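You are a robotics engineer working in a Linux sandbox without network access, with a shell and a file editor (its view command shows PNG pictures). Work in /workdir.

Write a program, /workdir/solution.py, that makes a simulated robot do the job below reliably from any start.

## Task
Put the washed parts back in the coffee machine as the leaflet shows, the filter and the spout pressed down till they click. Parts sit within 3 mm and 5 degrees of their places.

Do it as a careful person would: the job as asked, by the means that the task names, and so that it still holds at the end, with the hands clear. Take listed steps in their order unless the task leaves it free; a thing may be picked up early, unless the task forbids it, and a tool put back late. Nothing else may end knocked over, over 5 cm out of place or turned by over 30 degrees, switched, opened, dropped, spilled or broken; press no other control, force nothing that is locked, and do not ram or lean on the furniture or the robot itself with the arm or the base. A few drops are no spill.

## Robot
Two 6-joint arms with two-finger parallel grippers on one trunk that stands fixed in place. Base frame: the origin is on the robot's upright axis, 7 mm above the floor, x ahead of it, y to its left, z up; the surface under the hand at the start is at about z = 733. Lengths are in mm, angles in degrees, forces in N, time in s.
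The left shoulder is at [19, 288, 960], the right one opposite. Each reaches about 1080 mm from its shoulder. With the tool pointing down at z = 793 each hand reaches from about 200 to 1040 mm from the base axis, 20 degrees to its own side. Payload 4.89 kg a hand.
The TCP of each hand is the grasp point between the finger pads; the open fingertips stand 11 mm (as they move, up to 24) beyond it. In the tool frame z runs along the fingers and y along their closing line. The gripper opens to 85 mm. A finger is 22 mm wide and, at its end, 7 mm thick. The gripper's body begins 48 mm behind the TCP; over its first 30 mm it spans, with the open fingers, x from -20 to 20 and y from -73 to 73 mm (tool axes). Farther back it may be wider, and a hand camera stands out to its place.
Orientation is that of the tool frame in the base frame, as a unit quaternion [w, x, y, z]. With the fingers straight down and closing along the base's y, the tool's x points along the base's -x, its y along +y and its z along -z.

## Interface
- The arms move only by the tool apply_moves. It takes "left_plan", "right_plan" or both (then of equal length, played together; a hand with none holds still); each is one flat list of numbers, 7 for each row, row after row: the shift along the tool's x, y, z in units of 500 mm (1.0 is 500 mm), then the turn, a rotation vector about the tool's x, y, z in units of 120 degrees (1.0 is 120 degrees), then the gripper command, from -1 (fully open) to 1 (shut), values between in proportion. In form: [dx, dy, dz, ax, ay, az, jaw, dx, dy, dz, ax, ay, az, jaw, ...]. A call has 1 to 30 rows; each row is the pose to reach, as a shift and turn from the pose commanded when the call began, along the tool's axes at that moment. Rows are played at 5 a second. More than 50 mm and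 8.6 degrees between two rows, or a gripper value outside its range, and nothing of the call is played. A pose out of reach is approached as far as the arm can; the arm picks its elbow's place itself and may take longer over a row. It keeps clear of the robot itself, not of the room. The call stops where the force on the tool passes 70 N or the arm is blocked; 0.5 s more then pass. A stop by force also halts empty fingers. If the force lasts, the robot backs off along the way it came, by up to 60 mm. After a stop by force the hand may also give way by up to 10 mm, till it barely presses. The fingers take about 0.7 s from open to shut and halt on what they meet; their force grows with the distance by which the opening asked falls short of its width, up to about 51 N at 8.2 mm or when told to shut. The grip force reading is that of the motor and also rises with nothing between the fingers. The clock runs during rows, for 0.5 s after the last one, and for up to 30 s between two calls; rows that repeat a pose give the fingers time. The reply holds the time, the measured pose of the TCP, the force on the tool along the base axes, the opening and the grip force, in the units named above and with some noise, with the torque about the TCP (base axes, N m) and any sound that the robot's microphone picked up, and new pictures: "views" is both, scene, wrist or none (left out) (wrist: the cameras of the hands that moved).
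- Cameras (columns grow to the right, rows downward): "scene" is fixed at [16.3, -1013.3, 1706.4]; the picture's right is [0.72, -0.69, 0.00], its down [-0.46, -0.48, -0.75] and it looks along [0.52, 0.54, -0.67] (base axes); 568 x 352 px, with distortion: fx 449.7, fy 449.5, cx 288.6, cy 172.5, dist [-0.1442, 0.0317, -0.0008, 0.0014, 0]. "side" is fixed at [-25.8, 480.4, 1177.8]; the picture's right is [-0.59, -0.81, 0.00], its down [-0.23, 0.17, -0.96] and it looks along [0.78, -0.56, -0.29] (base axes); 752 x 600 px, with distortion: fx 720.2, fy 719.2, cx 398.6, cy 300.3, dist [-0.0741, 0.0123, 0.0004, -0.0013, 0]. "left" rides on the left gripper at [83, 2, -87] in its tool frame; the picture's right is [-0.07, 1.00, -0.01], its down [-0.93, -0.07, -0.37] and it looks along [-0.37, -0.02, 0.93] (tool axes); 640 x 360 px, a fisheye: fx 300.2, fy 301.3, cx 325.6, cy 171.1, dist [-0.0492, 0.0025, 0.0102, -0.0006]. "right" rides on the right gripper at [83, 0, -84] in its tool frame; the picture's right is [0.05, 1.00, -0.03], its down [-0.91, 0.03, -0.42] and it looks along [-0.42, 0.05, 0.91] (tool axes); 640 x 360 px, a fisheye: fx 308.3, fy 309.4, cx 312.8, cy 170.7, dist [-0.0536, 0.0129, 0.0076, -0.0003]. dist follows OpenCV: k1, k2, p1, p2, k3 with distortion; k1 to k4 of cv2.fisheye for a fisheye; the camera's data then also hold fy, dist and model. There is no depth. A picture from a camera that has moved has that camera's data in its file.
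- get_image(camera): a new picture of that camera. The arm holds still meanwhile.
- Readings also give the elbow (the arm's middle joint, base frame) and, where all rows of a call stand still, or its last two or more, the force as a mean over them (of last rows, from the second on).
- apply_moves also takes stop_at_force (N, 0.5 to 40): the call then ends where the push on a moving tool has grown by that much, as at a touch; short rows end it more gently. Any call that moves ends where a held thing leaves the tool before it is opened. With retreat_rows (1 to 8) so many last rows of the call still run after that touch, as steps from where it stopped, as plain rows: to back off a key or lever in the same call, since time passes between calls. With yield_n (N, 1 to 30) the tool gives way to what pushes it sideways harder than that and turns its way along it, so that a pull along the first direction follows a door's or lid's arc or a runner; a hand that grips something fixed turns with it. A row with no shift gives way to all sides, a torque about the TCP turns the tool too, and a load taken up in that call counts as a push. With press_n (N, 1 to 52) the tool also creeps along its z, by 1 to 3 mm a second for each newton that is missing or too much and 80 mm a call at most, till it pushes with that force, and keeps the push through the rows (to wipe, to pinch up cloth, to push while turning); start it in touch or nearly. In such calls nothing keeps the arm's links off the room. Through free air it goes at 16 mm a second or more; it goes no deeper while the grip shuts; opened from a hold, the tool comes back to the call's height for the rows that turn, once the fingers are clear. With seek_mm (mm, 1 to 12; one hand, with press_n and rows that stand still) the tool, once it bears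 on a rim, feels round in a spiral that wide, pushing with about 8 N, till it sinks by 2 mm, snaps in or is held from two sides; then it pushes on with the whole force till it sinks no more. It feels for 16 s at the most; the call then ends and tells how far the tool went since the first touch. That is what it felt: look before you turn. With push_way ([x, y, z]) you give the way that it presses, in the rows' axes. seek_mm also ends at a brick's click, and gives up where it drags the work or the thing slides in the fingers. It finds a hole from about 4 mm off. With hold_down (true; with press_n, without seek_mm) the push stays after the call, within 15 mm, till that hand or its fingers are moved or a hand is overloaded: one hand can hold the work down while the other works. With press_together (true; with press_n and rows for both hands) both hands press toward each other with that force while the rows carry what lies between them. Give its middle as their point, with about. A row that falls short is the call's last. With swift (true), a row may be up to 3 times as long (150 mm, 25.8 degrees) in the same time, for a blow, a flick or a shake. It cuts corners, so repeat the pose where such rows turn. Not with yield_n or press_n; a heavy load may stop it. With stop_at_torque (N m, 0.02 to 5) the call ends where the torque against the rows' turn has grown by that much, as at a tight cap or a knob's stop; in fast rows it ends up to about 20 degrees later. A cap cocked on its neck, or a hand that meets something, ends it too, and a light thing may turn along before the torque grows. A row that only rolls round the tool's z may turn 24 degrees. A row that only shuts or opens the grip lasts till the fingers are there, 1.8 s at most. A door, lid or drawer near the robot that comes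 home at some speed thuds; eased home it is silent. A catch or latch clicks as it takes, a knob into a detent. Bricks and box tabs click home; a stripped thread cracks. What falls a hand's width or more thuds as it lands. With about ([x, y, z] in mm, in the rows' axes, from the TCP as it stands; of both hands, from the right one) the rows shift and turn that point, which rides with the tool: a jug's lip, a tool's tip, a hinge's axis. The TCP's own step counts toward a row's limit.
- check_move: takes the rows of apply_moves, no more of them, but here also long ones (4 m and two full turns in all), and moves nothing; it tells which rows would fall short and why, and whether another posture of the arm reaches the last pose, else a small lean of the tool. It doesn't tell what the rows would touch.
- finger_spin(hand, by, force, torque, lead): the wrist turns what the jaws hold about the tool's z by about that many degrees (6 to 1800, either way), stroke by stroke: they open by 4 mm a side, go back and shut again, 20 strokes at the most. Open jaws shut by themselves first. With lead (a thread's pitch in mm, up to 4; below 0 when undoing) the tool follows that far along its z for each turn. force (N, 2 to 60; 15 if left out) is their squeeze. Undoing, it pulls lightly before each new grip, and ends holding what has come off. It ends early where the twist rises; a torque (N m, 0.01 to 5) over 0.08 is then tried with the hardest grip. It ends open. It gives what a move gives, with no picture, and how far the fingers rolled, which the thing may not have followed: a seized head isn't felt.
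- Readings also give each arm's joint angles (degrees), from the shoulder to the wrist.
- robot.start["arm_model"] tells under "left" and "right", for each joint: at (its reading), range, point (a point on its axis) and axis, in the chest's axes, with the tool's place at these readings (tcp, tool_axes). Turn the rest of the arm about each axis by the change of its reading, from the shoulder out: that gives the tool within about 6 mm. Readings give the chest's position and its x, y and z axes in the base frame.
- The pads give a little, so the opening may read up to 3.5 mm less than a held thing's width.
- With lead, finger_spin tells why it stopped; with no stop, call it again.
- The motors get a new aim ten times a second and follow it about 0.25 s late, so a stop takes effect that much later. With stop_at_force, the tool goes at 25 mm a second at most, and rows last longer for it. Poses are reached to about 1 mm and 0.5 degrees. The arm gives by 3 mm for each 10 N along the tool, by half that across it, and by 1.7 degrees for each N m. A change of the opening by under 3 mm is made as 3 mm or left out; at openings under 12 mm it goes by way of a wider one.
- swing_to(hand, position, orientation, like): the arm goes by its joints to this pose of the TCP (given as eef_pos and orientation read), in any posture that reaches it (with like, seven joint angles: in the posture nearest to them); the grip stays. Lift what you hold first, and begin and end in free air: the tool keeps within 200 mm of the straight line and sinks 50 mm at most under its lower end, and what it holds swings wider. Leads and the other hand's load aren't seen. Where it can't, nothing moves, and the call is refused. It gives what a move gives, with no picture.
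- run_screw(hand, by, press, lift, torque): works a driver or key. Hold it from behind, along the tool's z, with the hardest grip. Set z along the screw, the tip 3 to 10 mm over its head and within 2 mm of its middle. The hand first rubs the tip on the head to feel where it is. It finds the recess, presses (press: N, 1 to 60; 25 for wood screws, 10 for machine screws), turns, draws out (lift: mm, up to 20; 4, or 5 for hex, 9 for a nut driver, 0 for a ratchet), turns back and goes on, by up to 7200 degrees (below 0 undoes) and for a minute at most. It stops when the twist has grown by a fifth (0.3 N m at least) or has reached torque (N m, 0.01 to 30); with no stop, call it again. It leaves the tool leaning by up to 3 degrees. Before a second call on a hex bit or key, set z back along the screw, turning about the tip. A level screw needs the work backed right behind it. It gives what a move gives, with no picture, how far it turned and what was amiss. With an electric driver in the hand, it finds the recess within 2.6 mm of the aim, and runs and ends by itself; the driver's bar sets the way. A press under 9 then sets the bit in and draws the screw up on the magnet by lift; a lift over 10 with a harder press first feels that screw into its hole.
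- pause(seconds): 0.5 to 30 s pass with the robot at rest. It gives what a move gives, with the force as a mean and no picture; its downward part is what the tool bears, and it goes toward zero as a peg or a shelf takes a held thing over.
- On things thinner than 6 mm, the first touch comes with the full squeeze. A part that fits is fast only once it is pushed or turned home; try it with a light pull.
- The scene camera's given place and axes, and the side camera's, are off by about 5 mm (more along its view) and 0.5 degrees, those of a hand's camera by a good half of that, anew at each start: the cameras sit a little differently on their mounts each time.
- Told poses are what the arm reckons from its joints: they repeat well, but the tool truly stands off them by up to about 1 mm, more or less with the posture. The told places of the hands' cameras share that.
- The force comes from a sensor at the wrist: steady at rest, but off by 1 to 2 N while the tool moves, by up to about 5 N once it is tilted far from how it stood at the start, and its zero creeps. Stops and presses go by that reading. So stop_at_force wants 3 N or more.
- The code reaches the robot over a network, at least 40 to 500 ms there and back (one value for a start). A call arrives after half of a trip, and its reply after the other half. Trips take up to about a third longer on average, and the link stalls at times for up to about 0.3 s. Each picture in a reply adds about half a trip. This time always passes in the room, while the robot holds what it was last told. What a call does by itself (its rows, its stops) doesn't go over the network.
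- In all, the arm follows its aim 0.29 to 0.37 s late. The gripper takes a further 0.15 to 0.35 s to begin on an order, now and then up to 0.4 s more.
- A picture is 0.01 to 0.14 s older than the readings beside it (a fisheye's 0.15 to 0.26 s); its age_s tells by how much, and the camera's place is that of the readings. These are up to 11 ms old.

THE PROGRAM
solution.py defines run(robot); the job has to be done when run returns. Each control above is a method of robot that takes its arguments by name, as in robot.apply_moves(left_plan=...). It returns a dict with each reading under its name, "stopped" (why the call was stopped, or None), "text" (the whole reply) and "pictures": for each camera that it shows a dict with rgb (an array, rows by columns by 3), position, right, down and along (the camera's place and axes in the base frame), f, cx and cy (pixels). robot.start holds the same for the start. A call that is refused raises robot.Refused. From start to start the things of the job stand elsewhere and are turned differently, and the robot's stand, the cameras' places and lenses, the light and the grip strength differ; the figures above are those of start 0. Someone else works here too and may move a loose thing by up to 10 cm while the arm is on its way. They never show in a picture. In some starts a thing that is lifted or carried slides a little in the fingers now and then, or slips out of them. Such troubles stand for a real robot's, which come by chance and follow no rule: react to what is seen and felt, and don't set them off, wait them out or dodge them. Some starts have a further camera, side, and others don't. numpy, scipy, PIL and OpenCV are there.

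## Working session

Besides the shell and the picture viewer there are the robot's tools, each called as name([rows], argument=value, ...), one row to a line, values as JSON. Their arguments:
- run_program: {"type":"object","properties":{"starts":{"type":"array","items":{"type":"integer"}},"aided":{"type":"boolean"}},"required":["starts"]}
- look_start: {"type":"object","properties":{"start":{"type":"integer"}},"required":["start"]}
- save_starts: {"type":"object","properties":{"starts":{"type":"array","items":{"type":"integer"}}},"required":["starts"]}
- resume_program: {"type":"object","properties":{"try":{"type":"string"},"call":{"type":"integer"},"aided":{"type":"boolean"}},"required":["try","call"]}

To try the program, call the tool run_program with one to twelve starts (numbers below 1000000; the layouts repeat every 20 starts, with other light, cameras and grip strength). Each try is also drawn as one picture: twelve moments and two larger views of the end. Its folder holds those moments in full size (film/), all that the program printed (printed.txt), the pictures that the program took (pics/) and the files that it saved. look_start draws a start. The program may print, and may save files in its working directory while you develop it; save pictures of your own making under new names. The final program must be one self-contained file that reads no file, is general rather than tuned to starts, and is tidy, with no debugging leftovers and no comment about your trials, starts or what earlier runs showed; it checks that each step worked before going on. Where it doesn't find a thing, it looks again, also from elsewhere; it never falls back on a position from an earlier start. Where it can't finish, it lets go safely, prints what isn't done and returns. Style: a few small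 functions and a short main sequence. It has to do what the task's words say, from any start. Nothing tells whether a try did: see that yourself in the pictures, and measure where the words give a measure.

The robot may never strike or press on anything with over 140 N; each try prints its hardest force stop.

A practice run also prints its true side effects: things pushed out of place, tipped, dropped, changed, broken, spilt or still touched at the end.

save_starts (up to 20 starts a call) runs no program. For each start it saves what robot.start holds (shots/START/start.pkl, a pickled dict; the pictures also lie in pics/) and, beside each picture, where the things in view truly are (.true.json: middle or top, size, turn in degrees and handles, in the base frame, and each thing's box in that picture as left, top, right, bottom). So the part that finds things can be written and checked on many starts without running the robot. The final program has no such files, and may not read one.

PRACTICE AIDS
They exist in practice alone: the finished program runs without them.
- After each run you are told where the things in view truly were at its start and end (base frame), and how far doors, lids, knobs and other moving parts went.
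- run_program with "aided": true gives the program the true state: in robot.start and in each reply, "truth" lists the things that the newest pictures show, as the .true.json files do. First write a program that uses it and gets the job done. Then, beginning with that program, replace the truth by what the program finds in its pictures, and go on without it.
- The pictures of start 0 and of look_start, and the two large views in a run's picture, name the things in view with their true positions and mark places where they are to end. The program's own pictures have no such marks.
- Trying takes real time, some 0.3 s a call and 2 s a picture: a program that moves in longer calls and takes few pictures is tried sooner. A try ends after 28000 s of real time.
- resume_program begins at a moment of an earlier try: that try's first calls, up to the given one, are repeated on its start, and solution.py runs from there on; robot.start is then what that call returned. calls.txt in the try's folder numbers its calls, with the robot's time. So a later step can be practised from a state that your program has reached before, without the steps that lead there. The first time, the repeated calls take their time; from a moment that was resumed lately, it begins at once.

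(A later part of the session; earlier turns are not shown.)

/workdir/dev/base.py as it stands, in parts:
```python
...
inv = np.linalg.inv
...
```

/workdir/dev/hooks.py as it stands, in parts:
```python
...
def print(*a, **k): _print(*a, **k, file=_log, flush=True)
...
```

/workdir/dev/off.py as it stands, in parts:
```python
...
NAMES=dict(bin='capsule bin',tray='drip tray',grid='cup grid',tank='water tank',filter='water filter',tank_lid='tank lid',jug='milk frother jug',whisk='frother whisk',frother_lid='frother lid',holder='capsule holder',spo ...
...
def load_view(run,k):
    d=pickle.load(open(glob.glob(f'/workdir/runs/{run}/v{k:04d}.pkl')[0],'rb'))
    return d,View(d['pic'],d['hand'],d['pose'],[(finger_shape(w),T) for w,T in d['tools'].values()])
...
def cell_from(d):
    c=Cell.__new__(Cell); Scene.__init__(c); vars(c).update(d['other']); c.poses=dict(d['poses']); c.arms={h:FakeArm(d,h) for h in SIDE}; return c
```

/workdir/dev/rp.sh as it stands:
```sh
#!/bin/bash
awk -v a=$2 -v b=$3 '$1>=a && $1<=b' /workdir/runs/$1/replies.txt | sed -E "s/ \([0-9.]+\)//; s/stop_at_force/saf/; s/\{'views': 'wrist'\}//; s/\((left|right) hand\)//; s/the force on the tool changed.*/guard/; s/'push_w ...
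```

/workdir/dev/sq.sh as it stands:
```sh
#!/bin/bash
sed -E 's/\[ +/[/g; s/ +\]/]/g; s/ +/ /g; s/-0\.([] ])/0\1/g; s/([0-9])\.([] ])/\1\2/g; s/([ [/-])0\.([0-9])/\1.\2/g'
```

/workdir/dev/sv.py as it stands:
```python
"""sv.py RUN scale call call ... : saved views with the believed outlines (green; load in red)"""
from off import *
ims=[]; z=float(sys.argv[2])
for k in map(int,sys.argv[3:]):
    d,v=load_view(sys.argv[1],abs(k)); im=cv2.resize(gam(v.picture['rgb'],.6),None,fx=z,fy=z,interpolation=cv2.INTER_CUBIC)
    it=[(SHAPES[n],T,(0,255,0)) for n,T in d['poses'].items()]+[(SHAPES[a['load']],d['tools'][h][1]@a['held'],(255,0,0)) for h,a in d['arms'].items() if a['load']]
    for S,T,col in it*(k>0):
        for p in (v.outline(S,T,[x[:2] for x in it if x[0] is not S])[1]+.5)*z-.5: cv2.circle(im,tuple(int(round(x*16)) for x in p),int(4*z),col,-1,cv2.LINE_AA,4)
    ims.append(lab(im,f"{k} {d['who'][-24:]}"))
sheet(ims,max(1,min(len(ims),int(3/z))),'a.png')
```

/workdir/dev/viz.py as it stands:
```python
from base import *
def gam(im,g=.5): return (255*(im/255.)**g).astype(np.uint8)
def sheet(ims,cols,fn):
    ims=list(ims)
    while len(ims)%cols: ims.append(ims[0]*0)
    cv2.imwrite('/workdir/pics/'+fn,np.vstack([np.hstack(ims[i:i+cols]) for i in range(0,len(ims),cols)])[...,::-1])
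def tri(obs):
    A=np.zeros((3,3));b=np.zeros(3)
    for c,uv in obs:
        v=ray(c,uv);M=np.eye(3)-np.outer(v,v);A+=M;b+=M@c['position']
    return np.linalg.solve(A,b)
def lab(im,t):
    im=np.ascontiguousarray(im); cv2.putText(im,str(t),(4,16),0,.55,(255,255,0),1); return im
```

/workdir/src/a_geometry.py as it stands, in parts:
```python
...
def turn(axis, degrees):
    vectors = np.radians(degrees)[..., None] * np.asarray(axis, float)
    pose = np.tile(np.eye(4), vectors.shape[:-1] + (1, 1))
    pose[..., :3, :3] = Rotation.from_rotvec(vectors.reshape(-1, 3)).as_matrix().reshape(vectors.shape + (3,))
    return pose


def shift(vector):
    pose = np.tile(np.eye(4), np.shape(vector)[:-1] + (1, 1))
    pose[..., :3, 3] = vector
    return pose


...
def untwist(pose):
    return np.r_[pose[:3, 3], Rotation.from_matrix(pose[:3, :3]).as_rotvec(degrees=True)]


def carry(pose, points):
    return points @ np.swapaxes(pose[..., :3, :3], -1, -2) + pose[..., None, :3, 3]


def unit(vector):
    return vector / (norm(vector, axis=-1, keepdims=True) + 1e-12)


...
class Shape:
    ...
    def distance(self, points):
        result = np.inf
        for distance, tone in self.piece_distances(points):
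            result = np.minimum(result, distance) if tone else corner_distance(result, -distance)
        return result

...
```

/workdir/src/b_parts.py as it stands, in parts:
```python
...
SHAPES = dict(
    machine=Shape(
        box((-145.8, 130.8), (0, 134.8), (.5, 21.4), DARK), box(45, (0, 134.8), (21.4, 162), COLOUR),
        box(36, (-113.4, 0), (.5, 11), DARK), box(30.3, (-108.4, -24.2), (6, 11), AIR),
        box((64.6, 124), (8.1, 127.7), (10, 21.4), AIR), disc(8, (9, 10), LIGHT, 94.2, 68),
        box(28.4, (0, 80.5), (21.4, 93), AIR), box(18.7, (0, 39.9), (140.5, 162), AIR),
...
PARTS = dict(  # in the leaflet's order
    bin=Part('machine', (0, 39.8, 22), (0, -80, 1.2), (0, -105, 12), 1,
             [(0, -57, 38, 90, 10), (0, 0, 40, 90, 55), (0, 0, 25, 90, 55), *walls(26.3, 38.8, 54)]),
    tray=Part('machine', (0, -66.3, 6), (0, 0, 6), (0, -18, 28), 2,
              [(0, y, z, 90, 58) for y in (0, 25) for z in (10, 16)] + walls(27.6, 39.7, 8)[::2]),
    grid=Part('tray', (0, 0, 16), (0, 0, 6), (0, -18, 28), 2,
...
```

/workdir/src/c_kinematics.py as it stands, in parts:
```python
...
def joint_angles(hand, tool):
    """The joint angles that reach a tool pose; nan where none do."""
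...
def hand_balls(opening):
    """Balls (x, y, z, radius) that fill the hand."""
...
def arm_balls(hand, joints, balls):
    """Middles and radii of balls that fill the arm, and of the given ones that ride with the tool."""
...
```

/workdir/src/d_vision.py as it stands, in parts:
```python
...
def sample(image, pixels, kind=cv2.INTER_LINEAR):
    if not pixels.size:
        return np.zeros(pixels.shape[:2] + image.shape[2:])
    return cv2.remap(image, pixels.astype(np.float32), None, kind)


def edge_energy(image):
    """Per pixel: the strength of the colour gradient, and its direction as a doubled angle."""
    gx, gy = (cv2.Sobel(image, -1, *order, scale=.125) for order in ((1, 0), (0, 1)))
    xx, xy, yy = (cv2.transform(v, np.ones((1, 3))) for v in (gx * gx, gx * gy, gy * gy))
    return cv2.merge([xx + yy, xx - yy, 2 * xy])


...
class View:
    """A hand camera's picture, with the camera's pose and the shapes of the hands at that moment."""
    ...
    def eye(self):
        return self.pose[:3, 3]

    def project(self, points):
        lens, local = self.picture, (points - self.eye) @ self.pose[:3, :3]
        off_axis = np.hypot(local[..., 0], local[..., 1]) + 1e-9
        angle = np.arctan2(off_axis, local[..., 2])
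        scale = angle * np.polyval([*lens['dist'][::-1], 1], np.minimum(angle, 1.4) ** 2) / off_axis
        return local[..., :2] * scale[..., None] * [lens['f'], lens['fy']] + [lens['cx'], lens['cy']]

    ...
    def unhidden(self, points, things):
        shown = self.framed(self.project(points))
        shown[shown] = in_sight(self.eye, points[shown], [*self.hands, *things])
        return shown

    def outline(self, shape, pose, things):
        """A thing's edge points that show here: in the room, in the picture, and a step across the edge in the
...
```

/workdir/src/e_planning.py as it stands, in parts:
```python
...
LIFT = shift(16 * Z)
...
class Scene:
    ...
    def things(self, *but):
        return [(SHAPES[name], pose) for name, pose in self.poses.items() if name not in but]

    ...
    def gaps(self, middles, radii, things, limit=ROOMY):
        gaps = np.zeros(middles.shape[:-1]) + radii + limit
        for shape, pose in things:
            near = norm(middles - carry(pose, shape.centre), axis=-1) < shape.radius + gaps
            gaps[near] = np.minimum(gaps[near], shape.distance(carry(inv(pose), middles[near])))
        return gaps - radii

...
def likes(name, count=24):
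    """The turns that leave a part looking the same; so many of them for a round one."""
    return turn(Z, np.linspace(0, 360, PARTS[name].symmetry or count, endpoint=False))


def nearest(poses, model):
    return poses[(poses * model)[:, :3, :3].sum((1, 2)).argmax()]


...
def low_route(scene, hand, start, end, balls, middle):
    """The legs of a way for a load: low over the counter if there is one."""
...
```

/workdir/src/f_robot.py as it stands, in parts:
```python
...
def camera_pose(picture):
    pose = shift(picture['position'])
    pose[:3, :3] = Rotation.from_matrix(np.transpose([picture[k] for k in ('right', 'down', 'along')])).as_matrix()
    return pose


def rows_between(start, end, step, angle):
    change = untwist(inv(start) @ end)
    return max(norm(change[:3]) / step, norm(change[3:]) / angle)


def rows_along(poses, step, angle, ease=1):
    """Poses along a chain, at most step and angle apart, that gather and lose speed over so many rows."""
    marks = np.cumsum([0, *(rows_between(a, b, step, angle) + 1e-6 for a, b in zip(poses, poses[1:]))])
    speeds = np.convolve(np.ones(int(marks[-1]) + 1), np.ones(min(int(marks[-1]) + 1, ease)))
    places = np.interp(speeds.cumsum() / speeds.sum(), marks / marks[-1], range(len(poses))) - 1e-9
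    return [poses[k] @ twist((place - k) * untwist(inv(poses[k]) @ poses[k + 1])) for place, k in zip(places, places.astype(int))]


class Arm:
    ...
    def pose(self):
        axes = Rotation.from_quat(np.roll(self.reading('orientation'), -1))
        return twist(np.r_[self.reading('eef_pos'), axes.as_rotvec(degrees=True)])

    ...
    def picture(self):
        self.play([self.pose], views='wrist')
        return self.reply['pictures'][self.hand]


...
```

```bash
cd /workdir/dev && export OMP_NUM_THREADS=1 && python3 sv.py 023_start112 1 107 113 -113 && cat > z1.py <<'E'
from off import *
d,v=load_view('023_start112',107); c=cell_from(d); a=c.arms['right']
d2,_=load_view('023_start112',113); held=d2['arms']['right']['held']; del c.poses['tank']
S=SHAPES['tank']; balls=np.vstack([hand_balls(3), np.pad(carry(held, S.points[::3]), ((0, 0), (0, 1)))])
legs=low_route(c,'right',LIFT@a.pose,d2['tools']['right'][1],balls,carry(held,S.centre)[0])
P=[LIFT@a.pose]
for leg in legs: P+=rows_along([P[-1],*leg],20,7.5,3)
for i,T in enumerate(P[::2]):
    pts=carry(T@held,S.points); g={n:SHAPES[n].distance(carry(inv(p),pts)).min() for n,p in c.poses.items()}; n=min(g,key=g.get)
    g2={n:S.distance(carry(inv(T@held)@p,SHAPES[n].points)).min() for n,p in c.poses.items()}; n2=min(g2,key=g2.get)
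    print(2*i,T[:3,3].round(),(pts[:,2].min()-c.counter).round(),n,g[n].round(),n2,g2[n2].round())
d,v=load_view('023_start103',288); c=cell_from(d); a=c.arms['right']
m,r=arm_balls('right',joint_angles('right',a.pose),hand_balls(28))
for n,p in c.poses.items():
    g=SHAPES[n].distance(carry(inv(p),m))-r
    if g.min()<25: k=g.argmin(); print(n,g.min(),carry(inv(a.pose),m[k]),r[k],carry(inv(c.poses['machine']),m[k]))
E
python3 z1.py | ./sq.sh
```

```text
0 [923 78 876] 16.0 machine 49.0 machine 49.0
2 [917 78 876] 16.0 machine 50.0 machine 50.0
4 [885 79 876] 16.0 machine 54.0 machine 54.0
6 [856 54 876] 16.0 machine 32.0 machine 32.0
8 [823 41 876] 16.0 machine 24.0 machine 24.0
10 [794 15 876] 16.0 machine 15.0 machine 15.0
12 [781 -18 876] 16.0 machine 25.0 machine 25.0
14 [780 -50 876] 16.0 spout 12.0 spout 11.0
16 [780 -57 881] 20.0 spout 10.0 spout 10.0
18 [780 -57 903] 43.0 spout 11.0 spout 11.0
20 [780 -57 916] 56.0 spout 17.0 spout 18.0
22 [763 -68 916] 56.0 spout 14.0 spout 14.0
24 [753 -102 916] 56.0 spout 14.0 spout 14.0
26 [752 -142 916] 56.0 spout 14.0 spout 14.0
28 [751 -182 916] 56.0 spout 14.0 spout 14.0
30 [765 -209 916] 56.0 machine 20.0 machine 20.0
32 [770 -214 911] 51.0 machine 15.0 machine 15.0
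34 [770 -214 896] 36.0 grid 13.0 grid 13.0
36 [783 -228 896] 36.0 machine 10.0 machine 10.0
38 [811 -255 896] 36.0 machine 15.0 machine 15.0
40 [850 -256 896] 36.0 machine 15.0 machine 15.0
42 [882 -256 896] 36.0 machine 15.0 machine 15.0
44 [889 -257 900] 40.0 machine 19.0 machine 19.0
46 [904 -257 900] 40.0 machine 19.0 machine 19.0
48 [909 -257 900] 40.0 machine 19.0 machine 19.0
machine 3.8990671022444445 [[0 44.57 -44.27]] 10.0 [[-37.51 148.32 165.21]]
```

View /workdir/pics/a.png

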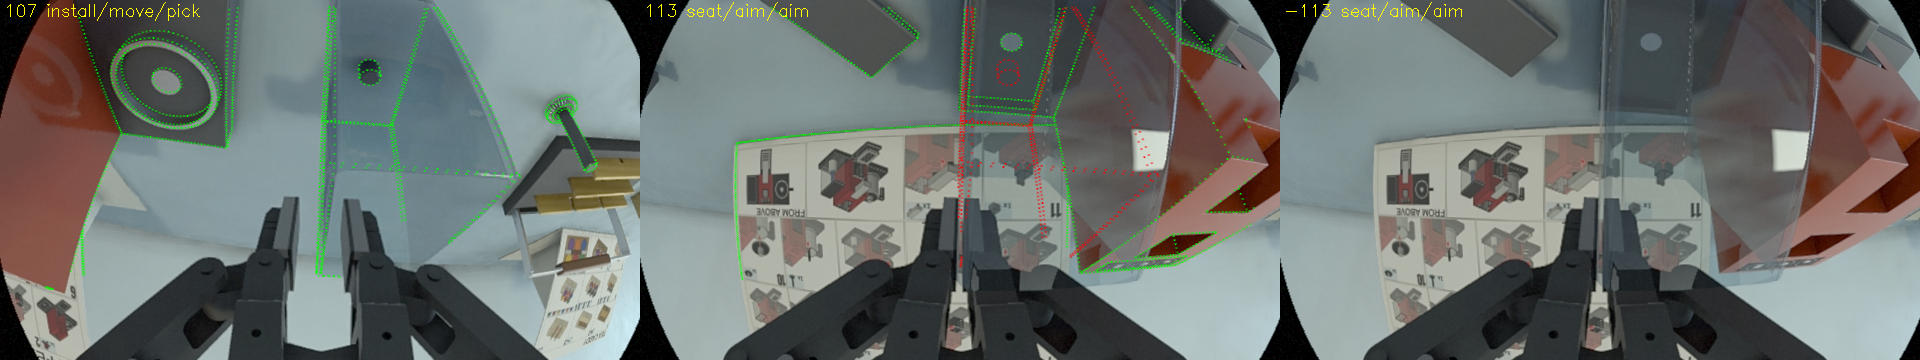

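```bash
cd /workdir/dev && export OMP_NUM_THREADS=1 && cat > z1.py <<'E'
from off import *
last={}
for f in sorted(glob.glob('/workdir/runs/023_start112/v0*.pkl')):
    k=int(f[-8:-4])
    if k>200: break
    d=pickle.load(open(f,'rb'))
    for n in ('spout','machine','grid','tank'):
        t=d['truth'].get(NAMES[n])
        if t:
            x=np.r_[t['centre'],t['yaw'],t['tilt']]
            if n not in last or abs(x-last[n]).max()>1.1: print(k,n,x, carry(inv(d['tools']['right'][1]),x[:3])[0] if n=='tank' and 100<k<130 else ''); last[n]=x
E
python3 z1.py | ./sq.sh; cd ..; dev/rp.sh 023_start112 115 136 150 | cut -c1-140
```

```text
3 spout [689 -96 753 -10 0] 
3 grid [712 -284 740 111 0] 
3 tank [926 108 795 96 0] 
8 machine [872 -117 813 -96 0] 
91 grid [776 -114 790 84 1] 
96 grid [794 -116 762 84 0] 
113 spout [684 -100 753 -4 0] 
113 tank [873 -226 838 85 47] [64.7 27.41 34.54]
119 tank [871 -224 840 84 50] [65.99 28.82 31.51]
125 tank [872 -226 844 84 49] [64.57 27.5 32.51]
139 spout [678 -98 753 5 0] 
139 tank [876 102 816 96 48] 
143 tank [927 101 791 93 90] 
167 tank [786 78 791 -30 90] 
177 tank [918 -230 834 84 0] 
182 tank [918 -224 805 84 0] 
115 353.5 ease_in/ease_in/slide saf: 7 [908.8 -255.4 899.8] F [1.4 -0.4 1.0] w 3.2 elbow 72.7 stopped in row 5 : guard
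116 369.5 ease_in/ease_in/press press_n: 10  seek_mm: 4 [913.5 -253.1 887.5] F [2.1 -0.3 0.6] w 2.9 elbow 73.7 the right tool went since the
117 371.0 seat/withdraw/slide saf: 20 [913.5 -253.2 893.9] F [0.5 0.1 -1.1] w 2.9 elbow 73.3
118 372.6 seat/withdraw/slide saf: 8 [909.6 -257.2 900.1] F [0.7 -0.4 -0.7] w 2.9 elbow 72.5
119 373.9 _v/view/picture  [909.5 -257.1 900.0] F [0.9 -0.2 -0.8] w 2.9 elbow 72.5
120 375.6 move/seat/slide saf: 5 [908.7 -251.6 900.2] F [0.7 -0.3 -0.3] w 2.9 elbow 72.3
121 377.5 ease_in/ease_in/slide saf: 7 [909.5 -250.6 895.0] F [2.3 -0.4 -0.5] w 2.9 elbow 72.4 stopped in row 6 : guard
122 381.2 ease_in/ease_in/press press_n: 10  seek_mm: 4 [914.1 -251.9 887.4] F [1.3 -0.4 2.6] w 3.2 elbow 72.5 the right tool went since the
123 382.9 seat/withdraw/slide saf: 20 [913.9 -251.6 898.2] F [1.1 -0.7 -1.0] w 2.9 elbow 72.2
124 384.5 seat/withdraw/slide saf: 8 [908.8 -257.5 904.4] F [1.1 -0.3 -1.0] w 2.9 elbow 72.5
125 385.8 _v/view/picture  [908.8 -257.5 904.3] F [1.0 -0.1 -0.8] w 2.9 elbow 72.5
126 387.4 move/seat/slide saf: 5 [909.1 -254.5 898.6] F [1.5 0.5 1.2] w 3.2 elbow 72.4 stopped in row 4 : guard
127 389.0 ease_in/ease_in/slide saf: 7 [909.3 -255.2 898.3] F [1.6 0.4 0.9] w 3.2 elbow 72.4 stopped in row 5 : guard
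128 396.2 ease_in/ease_in/press press_n: 10  seek_mm: 4 [913.2 -256.9 887.0] F [2.1 0.4 0.3] w 2.9 elbow 74.1 the right tool went since the 
129 397.8 seat/withdraw/slide saf: 20 [913.6 -257.1 893.4] F [1.4 0.3 -1.2] w 2.9 elbow 73.7
130 399.3 seat/withdraw/slide saf: 8 [908.4 -257.1 899.7] F [1.1 -0.1 -1.0] w 2.9 elbow 72.6
131 401.2 set_down/bring/slide saf: 20 [908.9 -257.3 916.1] F [1.2 -0.2 -1.0] w 2.9 elbow 71.9
132 408.4 bring/travel/follow  [751.8 -103.3 917.2] F [1.2 -0.1 -0.9] w 3.2 elbow 91.6
133 414.7 bring/travel/follow  [922.4 79.3 875.5] F [0.5 -0.4 1.0] w 2.9 elbow 27.4
134 416.0 bring/travel/follow  [923.0 78.5 875.6] F [0.8 -0.1 0.3] w 2.9 elbow 27.1
135 417.6 move/set_down/slide saf: 3 [923.0 78.5 875.6] F [1.4 0.1 1.5] w 2.9 elbow 27.2 stopped in row 5 : guard
136 419.6 set_down/release/grip  [923.6 79.0 875.4] F [1.1 0.0 1.1] w 18.8 elbow 26.6
```

```bash
cd /workdir
cd dev && cat > dd.py <<'E'
"""drop data"""
from off import *
import os
def drops():
    return [(f.split('/')[-2],)+pickle.load(open(f,'rb')) for f in sorted(glob.glob('/workdir/runs/023_*/drop*.pkl'))]
def view_ids(run): return [int(f[-8:-4]) for f in sorted(glob.glob(f'/workdir/runs/{run}/v0*.pkl'))]
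def load_drop(D):
    run,n,place,n0,n1,n2,t=D; ids=view_ids(run)
    ref=[load_view(run,k) for k in ids[2:16]]; new=[load_view(run,k) for k in ids if n0<k<=n1]; close=[load_view(run,k) for k in ids if n1<k<=n2]
    d=new[0][0]; c=cell_from(d)
    for dd,v in ref: v.pose=camera_pose(v.picture)@c.arms[v.hand].camera_error
    ref=[v for _,v in ref]; new=[min((v for _,v in new),key=lambda v:norm(v.pose-r.pose)) for r in ref]
    if close: t=close[-1][0]['truth'].get(NAMES[n],t)
    return c,ref,new,[v for _,v in close],t
def crop(v,p,r,size):
    m=v.project(np.array(p,float)); k=size/(2*r*305/norm(v.eye-p))
    return cv2.warpAffine(gam(v.picture['rgb']),np.c_[np.eye(2)*k,size/2-m*k],(size,size),flags=cv2.INTER_CUBIC)
E
cat > z1.py <<'E'
from dd import *
D=drops(); print([(i,d[0][-3:],d[1]) for i,d in enumerate(D)])
ims=[]
for i in map(int,sys.argv[1:]):
    c,ref,new,close,t=load_drop(D[i]); ims+=[lab(crop(v,t['centre'],SHAPES[D[i][1]].radius*1.25,160),str(i)) for v in close]
sheet(ims,12,'a.png')
E
export OMP_NUM_THREADS=1; python3 z1.py 0 2 4 5 8 9 12 14 28 33 37 38 39 6 | tr -d "' "
```

```text
[(0,102,filter),(1,102,tank_lid),(2,102,whisk),(3,102,frother_lid),(4,102,holder),(5,102,spout),(6,103,filter),(7,103,tank_lid),(8,103,frother_lid),(9,103,holder),(10,103,spout),(11,110,filter),(12,110,tank_lid),(13,110,whisk),(14,110,frother_lid),(15,110,holder),(16,110,spout),(17,112,filter),(18,112,tank_lid),(19,112,whisk),(20,112,frother_lid),(21,112,holder),(22,112,spout),(23,113,filter),(24,113,tank_lid),(25,113,whisk),(26,113,frother_lid),(27,113,holder),(28,113,spout),(29,116,filter),(30,116,tank_lid),(31,116,whisk),(32,116,frother_lid),(33,116,holder),(34,116,spout),(35,217,jug),(36,217,tank),(37,217,tray),(38,218,jug),(39,218,tank),(40,218,grid)]
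```

View /workdir/pics/a.png

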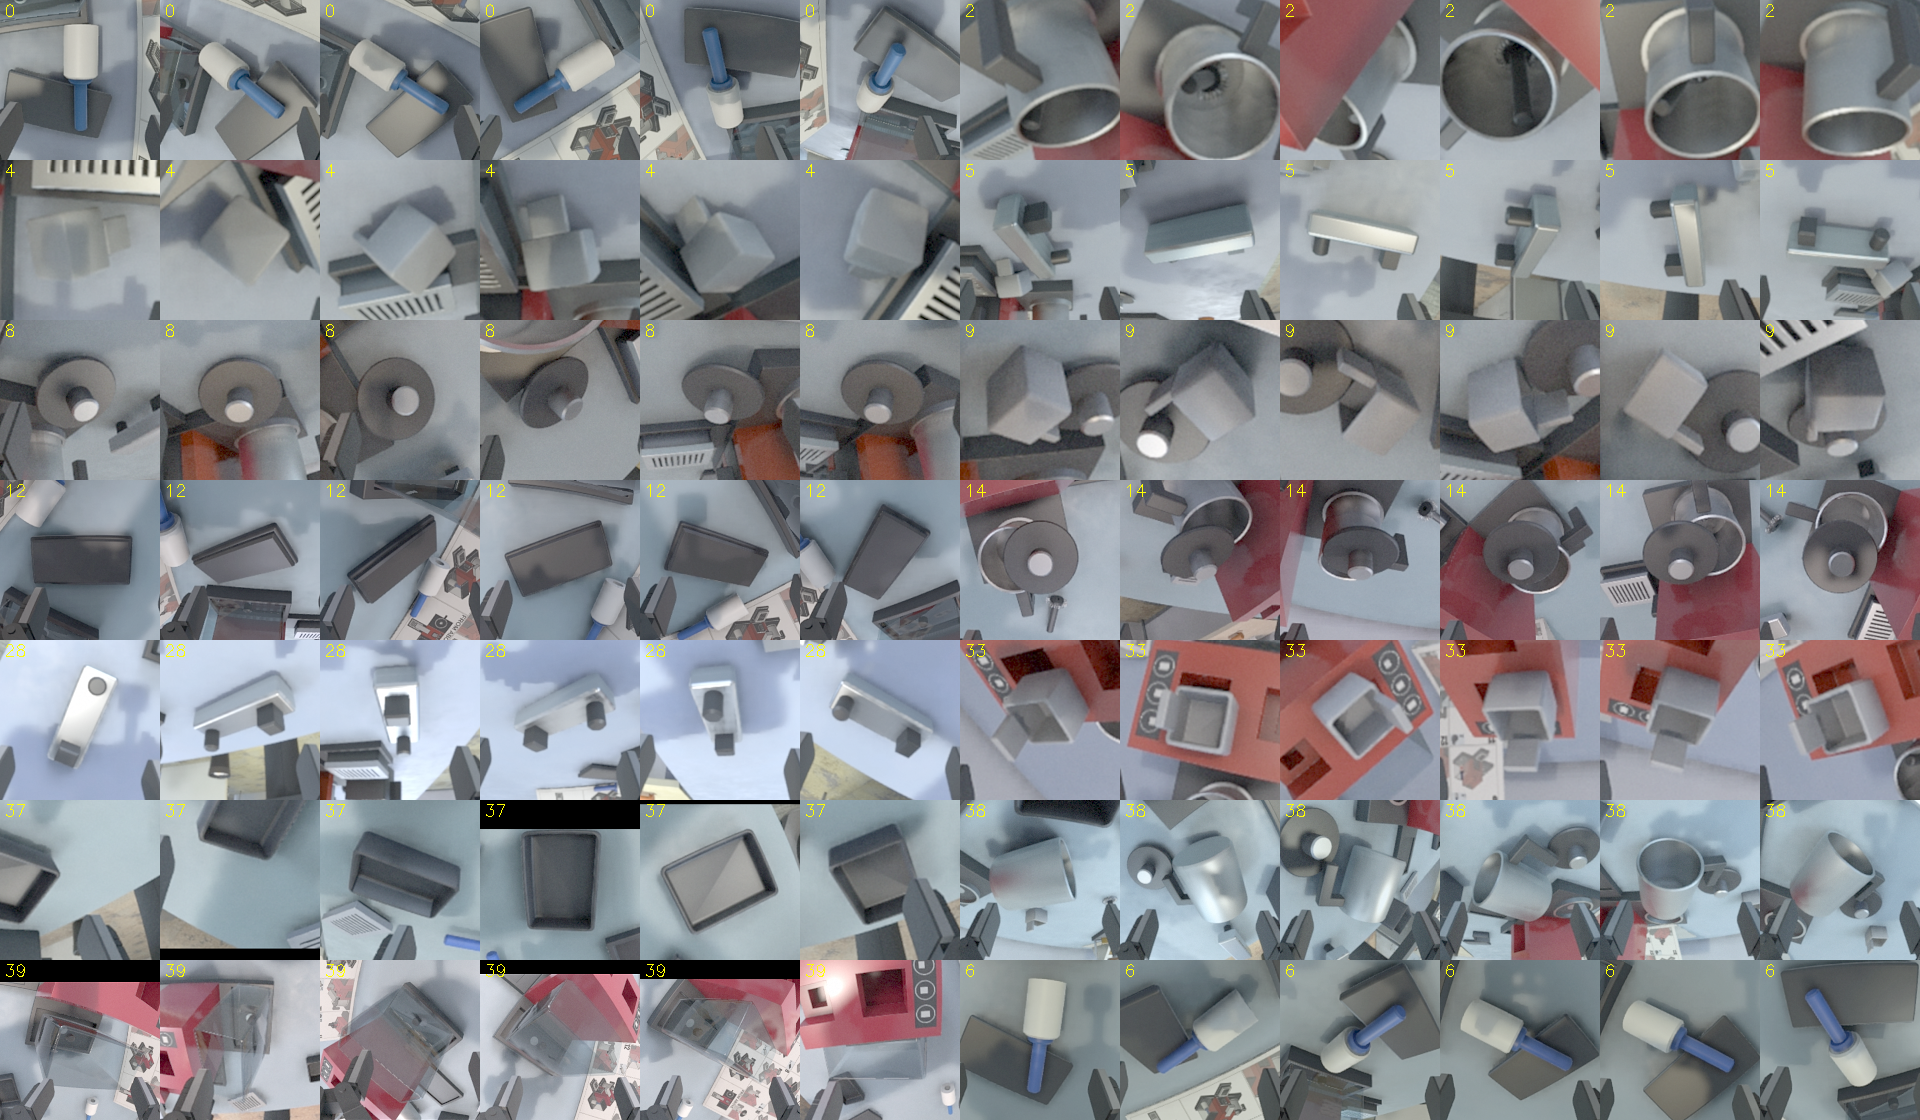

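```bash
cd /workdir/dev && cat > z1.py <<'E'
from dd import *
D=drops(); ims=[]
for i in map(int,sys.argv[1:]):
    c,ref,new,close,t=load_drop(D[i]); p=np.array(t['centre'])
    print(i,max(norm(a.pose[:3,3]-b.pose[:3,3]) for a,b in zip(ref,new)),max(norm(untwist(inv(a.pose)@b.pose)[3:]) for a,b in zip(ref,new)))
    ks=[k for k,v in enumerate(new) if v.unhidden(p[None],c.things(D[i][1]))[0]]; print(ks)
    for k in ks[1:5:3]:
        a,b=ref[k],new[k]; d=np.clip(128+3*(cv2.GaussianBlur(b.image-a.image,None,1)),0,255).astype(np.uint8); cv2.circle(d,tuple(b.project(p).astype(int)),30,(255,0,0),1)
        ims+=[a.picture['rgb'],b.picture['rgb'],d]
sheet(ims,3,'a.png')
E
export OMP_NUM_THREADS=1; python3 z1.py 4 27
```

```text
4 2.5371565262238964 0.8872049320461026
[0, 1, 2, 3, 4, 6, 7, 8, 9, 10, 11, 13]
27 1.7913754317397848 0.6268180447612663
[0, 1, 2, 3, 4, 6, 7, 8, 9, 10, 11, 13]
```

View /workdir/pics/a.png

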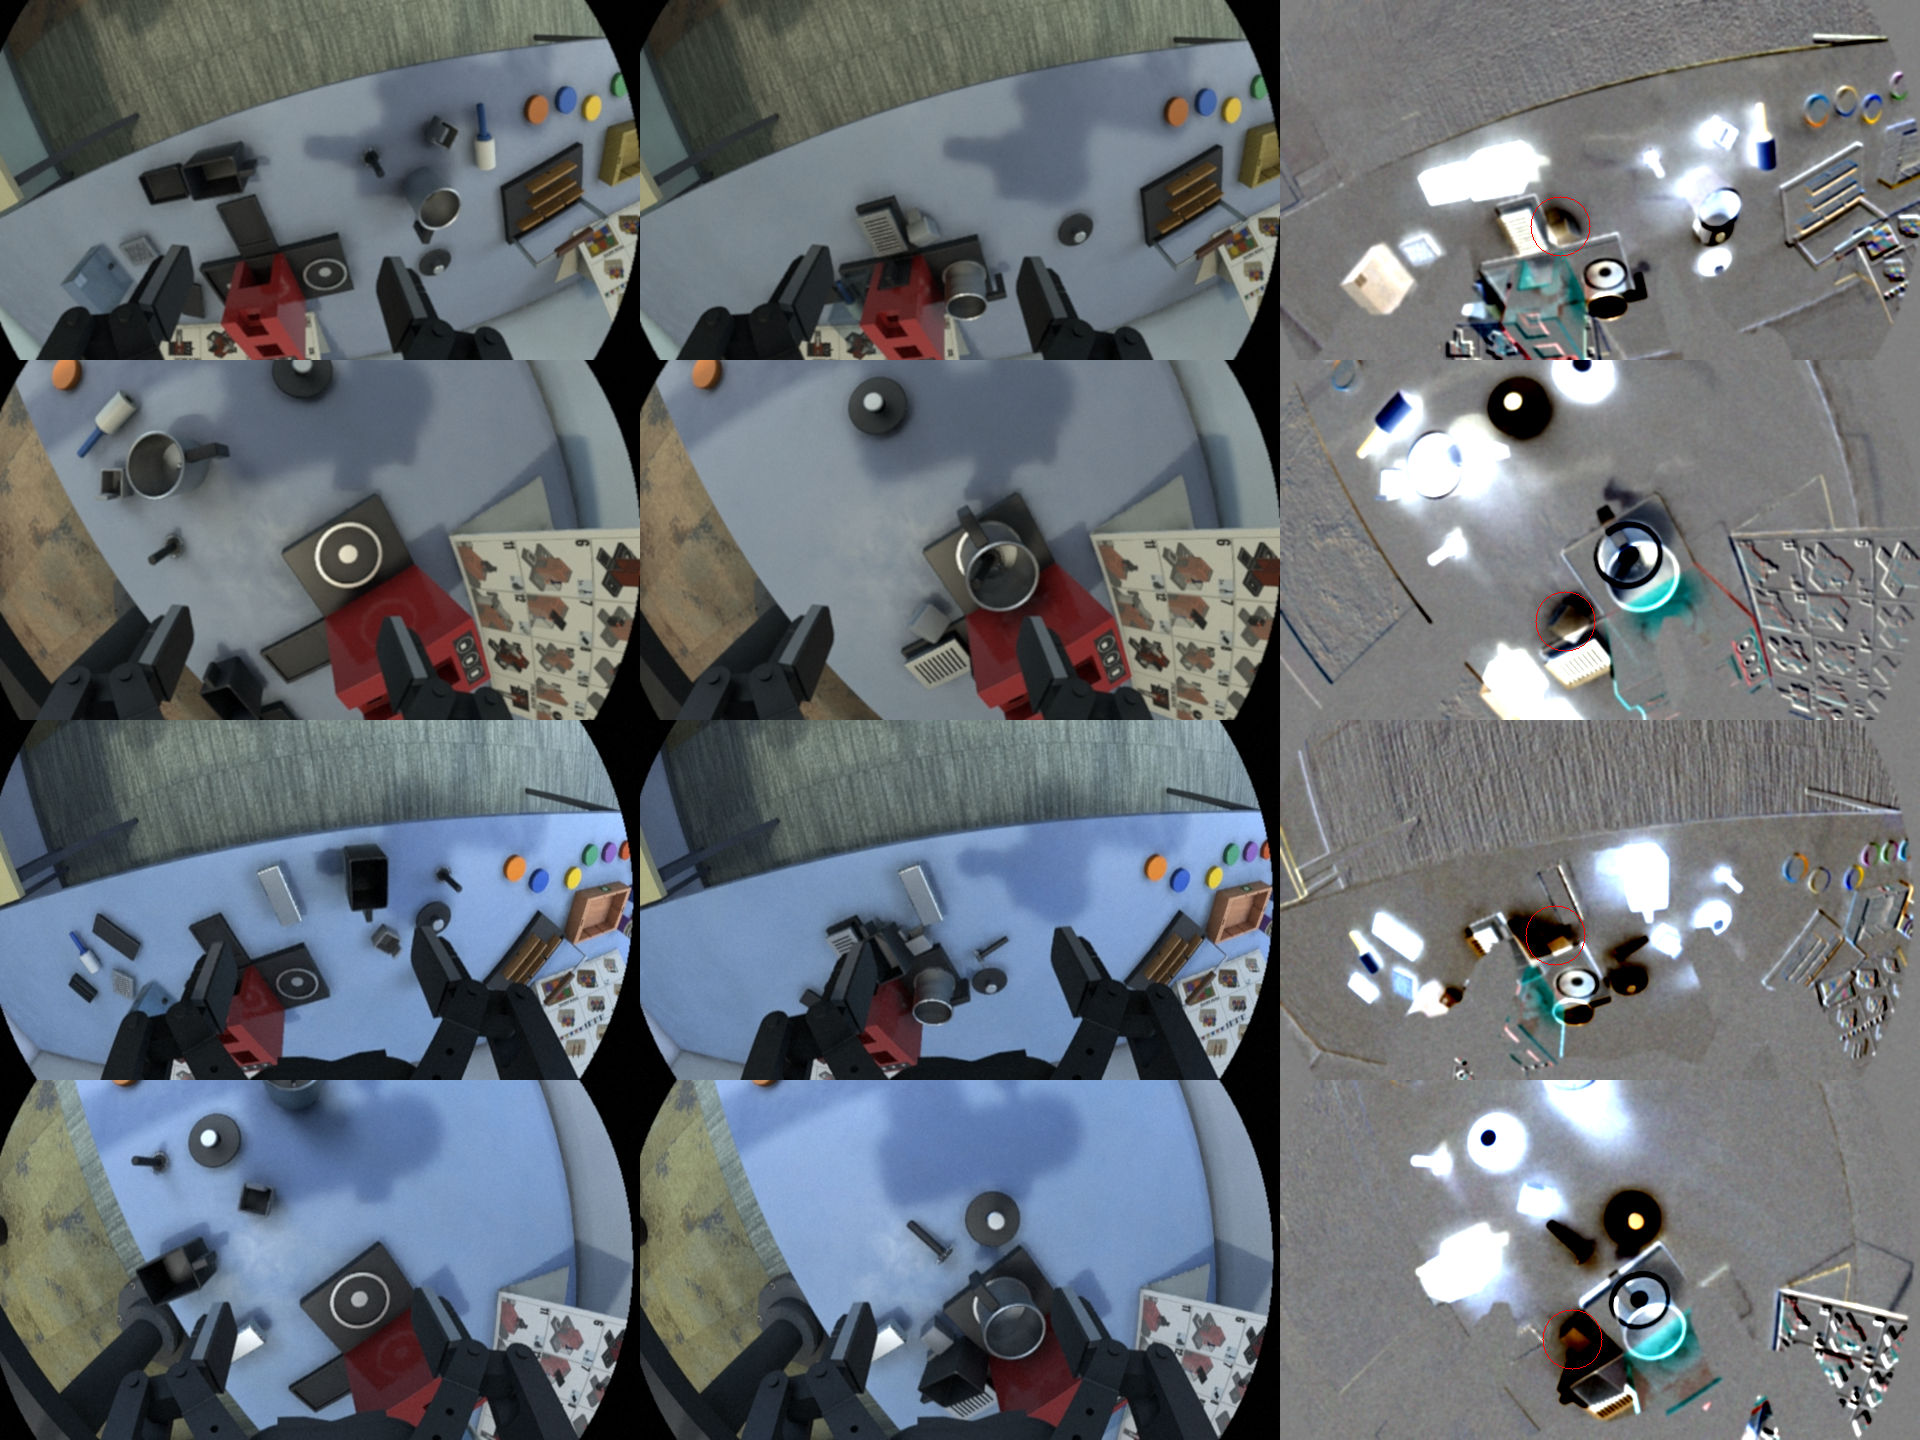

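```bash
cd /workdir/dev && cat > n1.py <<'E'
def stray_edges(self, things, blur):
    """Per pixel: an edge that none of the things accounts for, as a doubled angle, up to 1 long where it is sure."""
    energy = cv2.GaussianBlur(edge_energy(self.image), None, 1)
    known = np.zeros(energy.shape[:2], np.uint8)
    for thing in things:
        for pixel in self.outline(*thing, [other for other in things if other is not thing])[1]:
            cv2.circle(known, pixel.round().astype(int).tolist(), 4, 1, -1)
    return energy[..., 1:] * ((1 - known) / (cv2.dilate(energy[..., 0], None, iterations=blur) + .3 * self.noise))[..., None]
View.stray_edges = stray_edges

def edge_cloud(scene, views, points, blur=0):
    """Those of the points at which the views agree on an edge of something unknown: with its direction and weight."""
    things = scene.things()
    maps = [view.stray_edges(things, blur) for view in views]
    votes = sum(sample(norm(edges, axis=-1), view.project(points)) for view, edges in zip(views, maps))
    points = points[votes > max(1.5, np.percentile(votes, 88))]
    points = points[scene.gaps(points, 0, things) > 1]
    planes, count = 0, 1
    for view, edges in zip(views, maps):
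        pixels, shown = view.project(points), view.unhidden(points, things)
        x, y = (pixels * shown[:, None]).round().astype(int).T
        across = np.sqrt(edges[y, x] @ [1, 1j]) * shown
        moved = (view.project(points[:, None] + np.eye(3)) - pixels[:, None]) @ [1, -1j]
        normal = unit((moved * across[:, None]).real) * abs(across)[:, None]
        planes, count = planes + normal[:, None] * normal[..., None], count + shown
    values, axes = np.linalg.eigh(planes)
    weights = values @ [-8, 1, 1] / count
    return points[weights > .25], axes[weights > .25, :, 0], weights[weights > .25]
def block(low, high, step):
    x, y, z = (np.arange(a, b, step) for a, b in zip(low, high))
    return np.stack(np.meshgrid(x, y, z, indexing='ij'), -1).reshape(len(x), -1, 3).astype(np.float32)
E
cat > z1.py <<'E'
from dd import *
exec(open('n1.py').read())
D=drops(); ims=[]
for i in map(int,sys.argv[2:]):
    c,ref,new,close,t=load_drop(D[i]); p=np.array(t['centre']); c.poses.pop(D[i][1],0); t0=time.time()
    lo=np.maximum(p-80,[0,-9999,c.counter]); P,A,W=edge_cloud(c,close,block(lo,p+80,2),int(sys.argv[1])); print(i,len(P),(W>.5).sum(),round(time.time()-t0,1),end='; ')
    for ax in ([0,1],[0,2]):
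        im=np.zeros((81,81,3)); o=np.argsort(W); u=((P-p+80)/2).round().astype(int)[o][:,ax]; im[80-u[:,1],u[:,0]]=((abs(A)*.8+.2)*((W-.25)/.5)[:,None])[o]
        ims.append(lab(cv2.resize((im.clip(0,1)*255).astype(np.uint8),(200,200),interpolation=0),str(i)))
sheet(ims,8,'a.png')
E
export OMP_NUM_THREADS=1; python3 z1.py 0 0 2 4 5 8 9 12 14 28 33 38 39
```

```text
0 23341 9051 1.5; 2 18462 1201 2.3; 4 11762 705 1.7; 5 14885 2617 1.7; 8 12233 886 1.5; 9 13606 819 1.8; 12 22460 10779 1.2; 14 17874 409 2.8; 28 18330 5573 1.6; 33 33741 2017 2.3; 38 16519 1029 1.8; 39 27909 1173 2.5; 
```

View /workdir/pics/a.png

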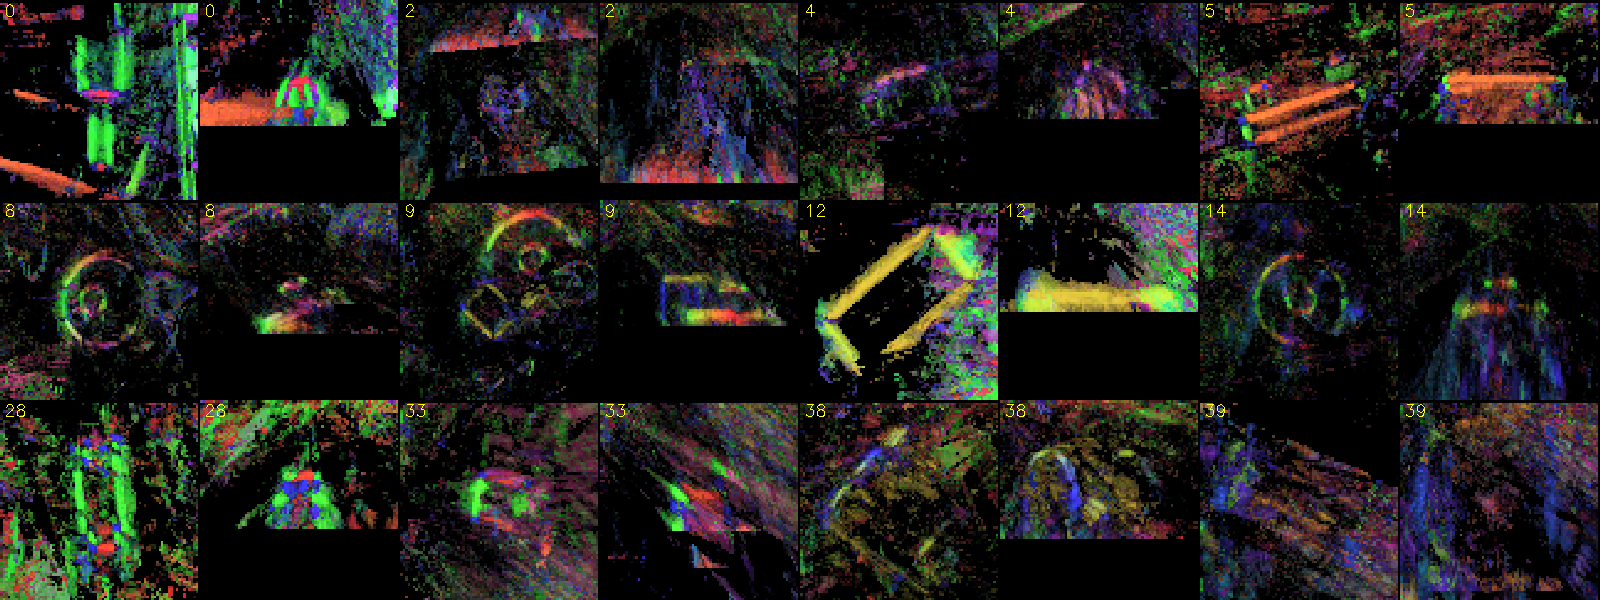

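```bash
cd /workdir/dev && cat > n1.py <<'E'
def stray_edges(self, things):
    """Per pixel: an edge that none of the things accounts for, as a doubled angle, up to 1 long where it is sure."""
    energy = cv2.GaussianBlur(edge_energy(self.image), None, 1)
    known = np.zeros(energy.shape[:2], np.uint8)
    for thing in things:
        for pixel in self.outline(*thing, [other for other in things if other is not thing])[1]:
            cv2.circle(known, pixel.round().astype(int).tolist(), 4, 1, -1)
    return energy[..., 1:] * ((1 - known) / (energy[..., 0] + .5 * self.noise + 2))[..., None]
View.stray_edges = stray_edges

DIRECTIONS = unit(np.array([way for way in product(range(-2, 3), repeat=3) if way > (0, 0, 0) and np.gcd.reduce(way) == 1]))
def edge_volume(views, things, low, size, step):
    """For each direction and each cell of a block of space: how well the views agree on an unexplained edge there."""
    points = (low + step * np.moveaxis(np.indices(size), 0, -1)).astype(np.float32)
    coarse = points[1::3, 1::3, 1::3]
    total, count = np.zeros((9, *size), np.float32), 1.5
    for view in views:
        shown = np.kron(view.unhidden(coarse.reshape(-1, 3), things).reshape(coarse.shape[:3]), np.ones((3, 3, 3), np.float32))
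        pixels = view.project(points).astype(np.float32)
        edges = sample(view.stray_edges(things), pixels.reshape(size[0], -1, 2)).view(np.complex64).reshape(size) * shown
        flow = np.conj(np.gradient(pixels.view(np.complex64)[..., 0]))
        edges /= (abs(flow) ** 2).sum(0) / -2
        for row, (a, b) in zip(total, product(flow, flow)):
            row += (a * b * edges).real
        count = count + shown
    return np.tensordot(np.float32([np.outer(way, way).ravel() for way in DIRECTIONS]), total / count, 1)

def guesses(scene, name, views, place, count, STEP=3, WIN=20):
    shape, symmetry = SHAPES[name], PARTS[name].symmetry
    margin = int(shape.radius / STEP) + 1
    size = (2 * margin + WIN + 3) // 3 * 3
    low = place - STEP * (margin + WIN / 2)
    volume = edge_volume(views, scene.things(), low, (size,) * 3, STEP)
    volume = np.maximum(volume, 0)
    volume = (ndimage.gaussian_filter(volume ** 2, (0, .7, .7, .7)) ** .5 * 200).astype(np.uint8)
    windows = np.lib.stride_tricks.sliding_window_view(volume, (WIN,) * 3, (1, 2, 3))
    found, yaws = [], turn(Z, np.arange(0, 360, 8))
    eyes = carry(turn(Z, np.arange(20, 360, 72)), np.array([[130, 0, 170]]))[:, 0]
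    for tilt, spin in product(np.arange(0, 181, 10), range(0, 360 // (symmetry or 360), 15)):
        lean = turn(Y, tilt) @ turn(Z, spin) @ shift(-shape.centre)
        points, along = np.hstack([shape.edges(eye) for eye in carry(inv(lean), eyes)])
        some = np.random.default_rng(0).choice(len(points), 80, False)
        cells = (carry(yaws @ lean, points[some]) / STEP + margin + .5).astype(int)
        ways = abs(DIRECTIONS @ (yaws @ lean)[:, :3, :3] @ along[some].T).argmax(1)
        floor = int(np.clip((scene.counter - carry(lean, shape.points)[:, 2].min() - low[2]) / STEP - margin - .5, 0, WIN - 1))
        for yaw, way, cell in zip(yaws, ways, cells):
            scores = windows[way, *cell.T].sum(0, np.uint16)[..., floor:]
            best = np.unravel_index(scores.argmax(), scores.shape)
            found.append((scores[best], low + STEP * (np.add(best, margin) + floor * Z), yaw @ lean))
    poses = []
    for score, where, pose in sorted(found, key=itemgetter(0), reverse=True):
        pose = shift(where) @ pose
        if all(rows_between(other @ shift(shape.centre), nearest(pose @ likes(name), other) @ shift(shape.centre), 9, 22) > 1 for other in poses):
            poses.append(pose)
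            if len(poses) == count: break
    return poses
E
cat > z2.py <<'E'
from dd import *
exec(open('n1.py').read())
D=drops()
for i in map(int,sys.argv[1:]):
    c,ref,new,close,t=load_drop(D[i]); n=D[i][1]; S=SHAPES[n]
    if not close: continue
    p=np.array(t['centre']); c.poses.pop(n,0); t0=time.time()
    G=guesses(c,n,close,p+np.random.default_rng(i).uniform(-15,15,3),30); t1=time.time()
    tl=lambda P: np.degrees(np.arccos(np.clip(P[2,2],-1,1)))
    ok=[k for k,P in enumerate(G) if norm(carry(P,S.centre)-p)<7 and abs(tl(P)-t['tilt'])<13]
    pickle.dump(G,open(f'/tmp/G{i}.pkl','wb')); print(i,n,t['tilt'],ok[:4],'%.0fs'%(t1-t0),flush=True)
E
export OMP_NUM_THREADS=1; (python3 z2.py $(seq 0 2 40) > /tmp/o1 2>&1 & python3 z2.py $(seq 1 2 40) > /tmp/o2 2>&1; wait); sort -n /tmp/o1 /tmp/o2 | paste -sd';'
```

```text
0 filter 86 [0, 9, 22] 2s;1 tank_lid 0 [0, 16] 6s;2 whisk 24 [4, 9] 1s;3 frother_lid 0 [0] 1s;4 holder 145 [0, 28] 8s;5 spout 90 [0, 1] 9s;6 filter 86 [0, 3, 21] 2s;7 tank_lid 0 [0] 6s;8 frother_lid 24 [0, 4, 29] 1s;9 holder 87 [1, 2, 7, 11] 8s;11 filter 90 [0, 2, 25] 2s;12 tank_lid 180 [1] 5s;13 whisk 99 [0, 3, 22] 1s;14 frother_lid 0 [0] 1s;16 spout 90 [0, 1] 9s;17 filter 90 [0, 4, 7, 16] 1s;18 tank_lid 0 [0, 19] 5s;19 whisk 99 [0, 5, 7] 1s;20 frother_lid 0 [0] 1s;21 holder 90 [0, 6, 10, 15] 8s;23 filter 90 [0, 3, 4, 6] 1s;24 tank_lid 0 [0, 13] 5s;25 whisk 99 [0, 1, 18, 23] 1s;26 frother_lid 0 [0] 1s;27 holder 90 [0, 1, 6, 10] 8s;28 spout 180 [0, 1, 6] 9s;29 filter 90 [0, 2, 4, 6] 1s;30 tank_lid 0 [0] 5s;31 whisk 24 [0] 1s;32 frother_lid 30 [0, 5, 11, 27] 1s;33 holder 0 [0, 3, 4, 7] 8s;34 spout 90 [0, 1] 9s;35 jug 0 [0, 5] 11s;36 tank 22 [0] 7s;37 tray 0 [1] 5s;38 jug 90 [0, 2, 10] 10s;39 tank 13 [2] 6s;40 grid 0 [0, 4] 7s
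```

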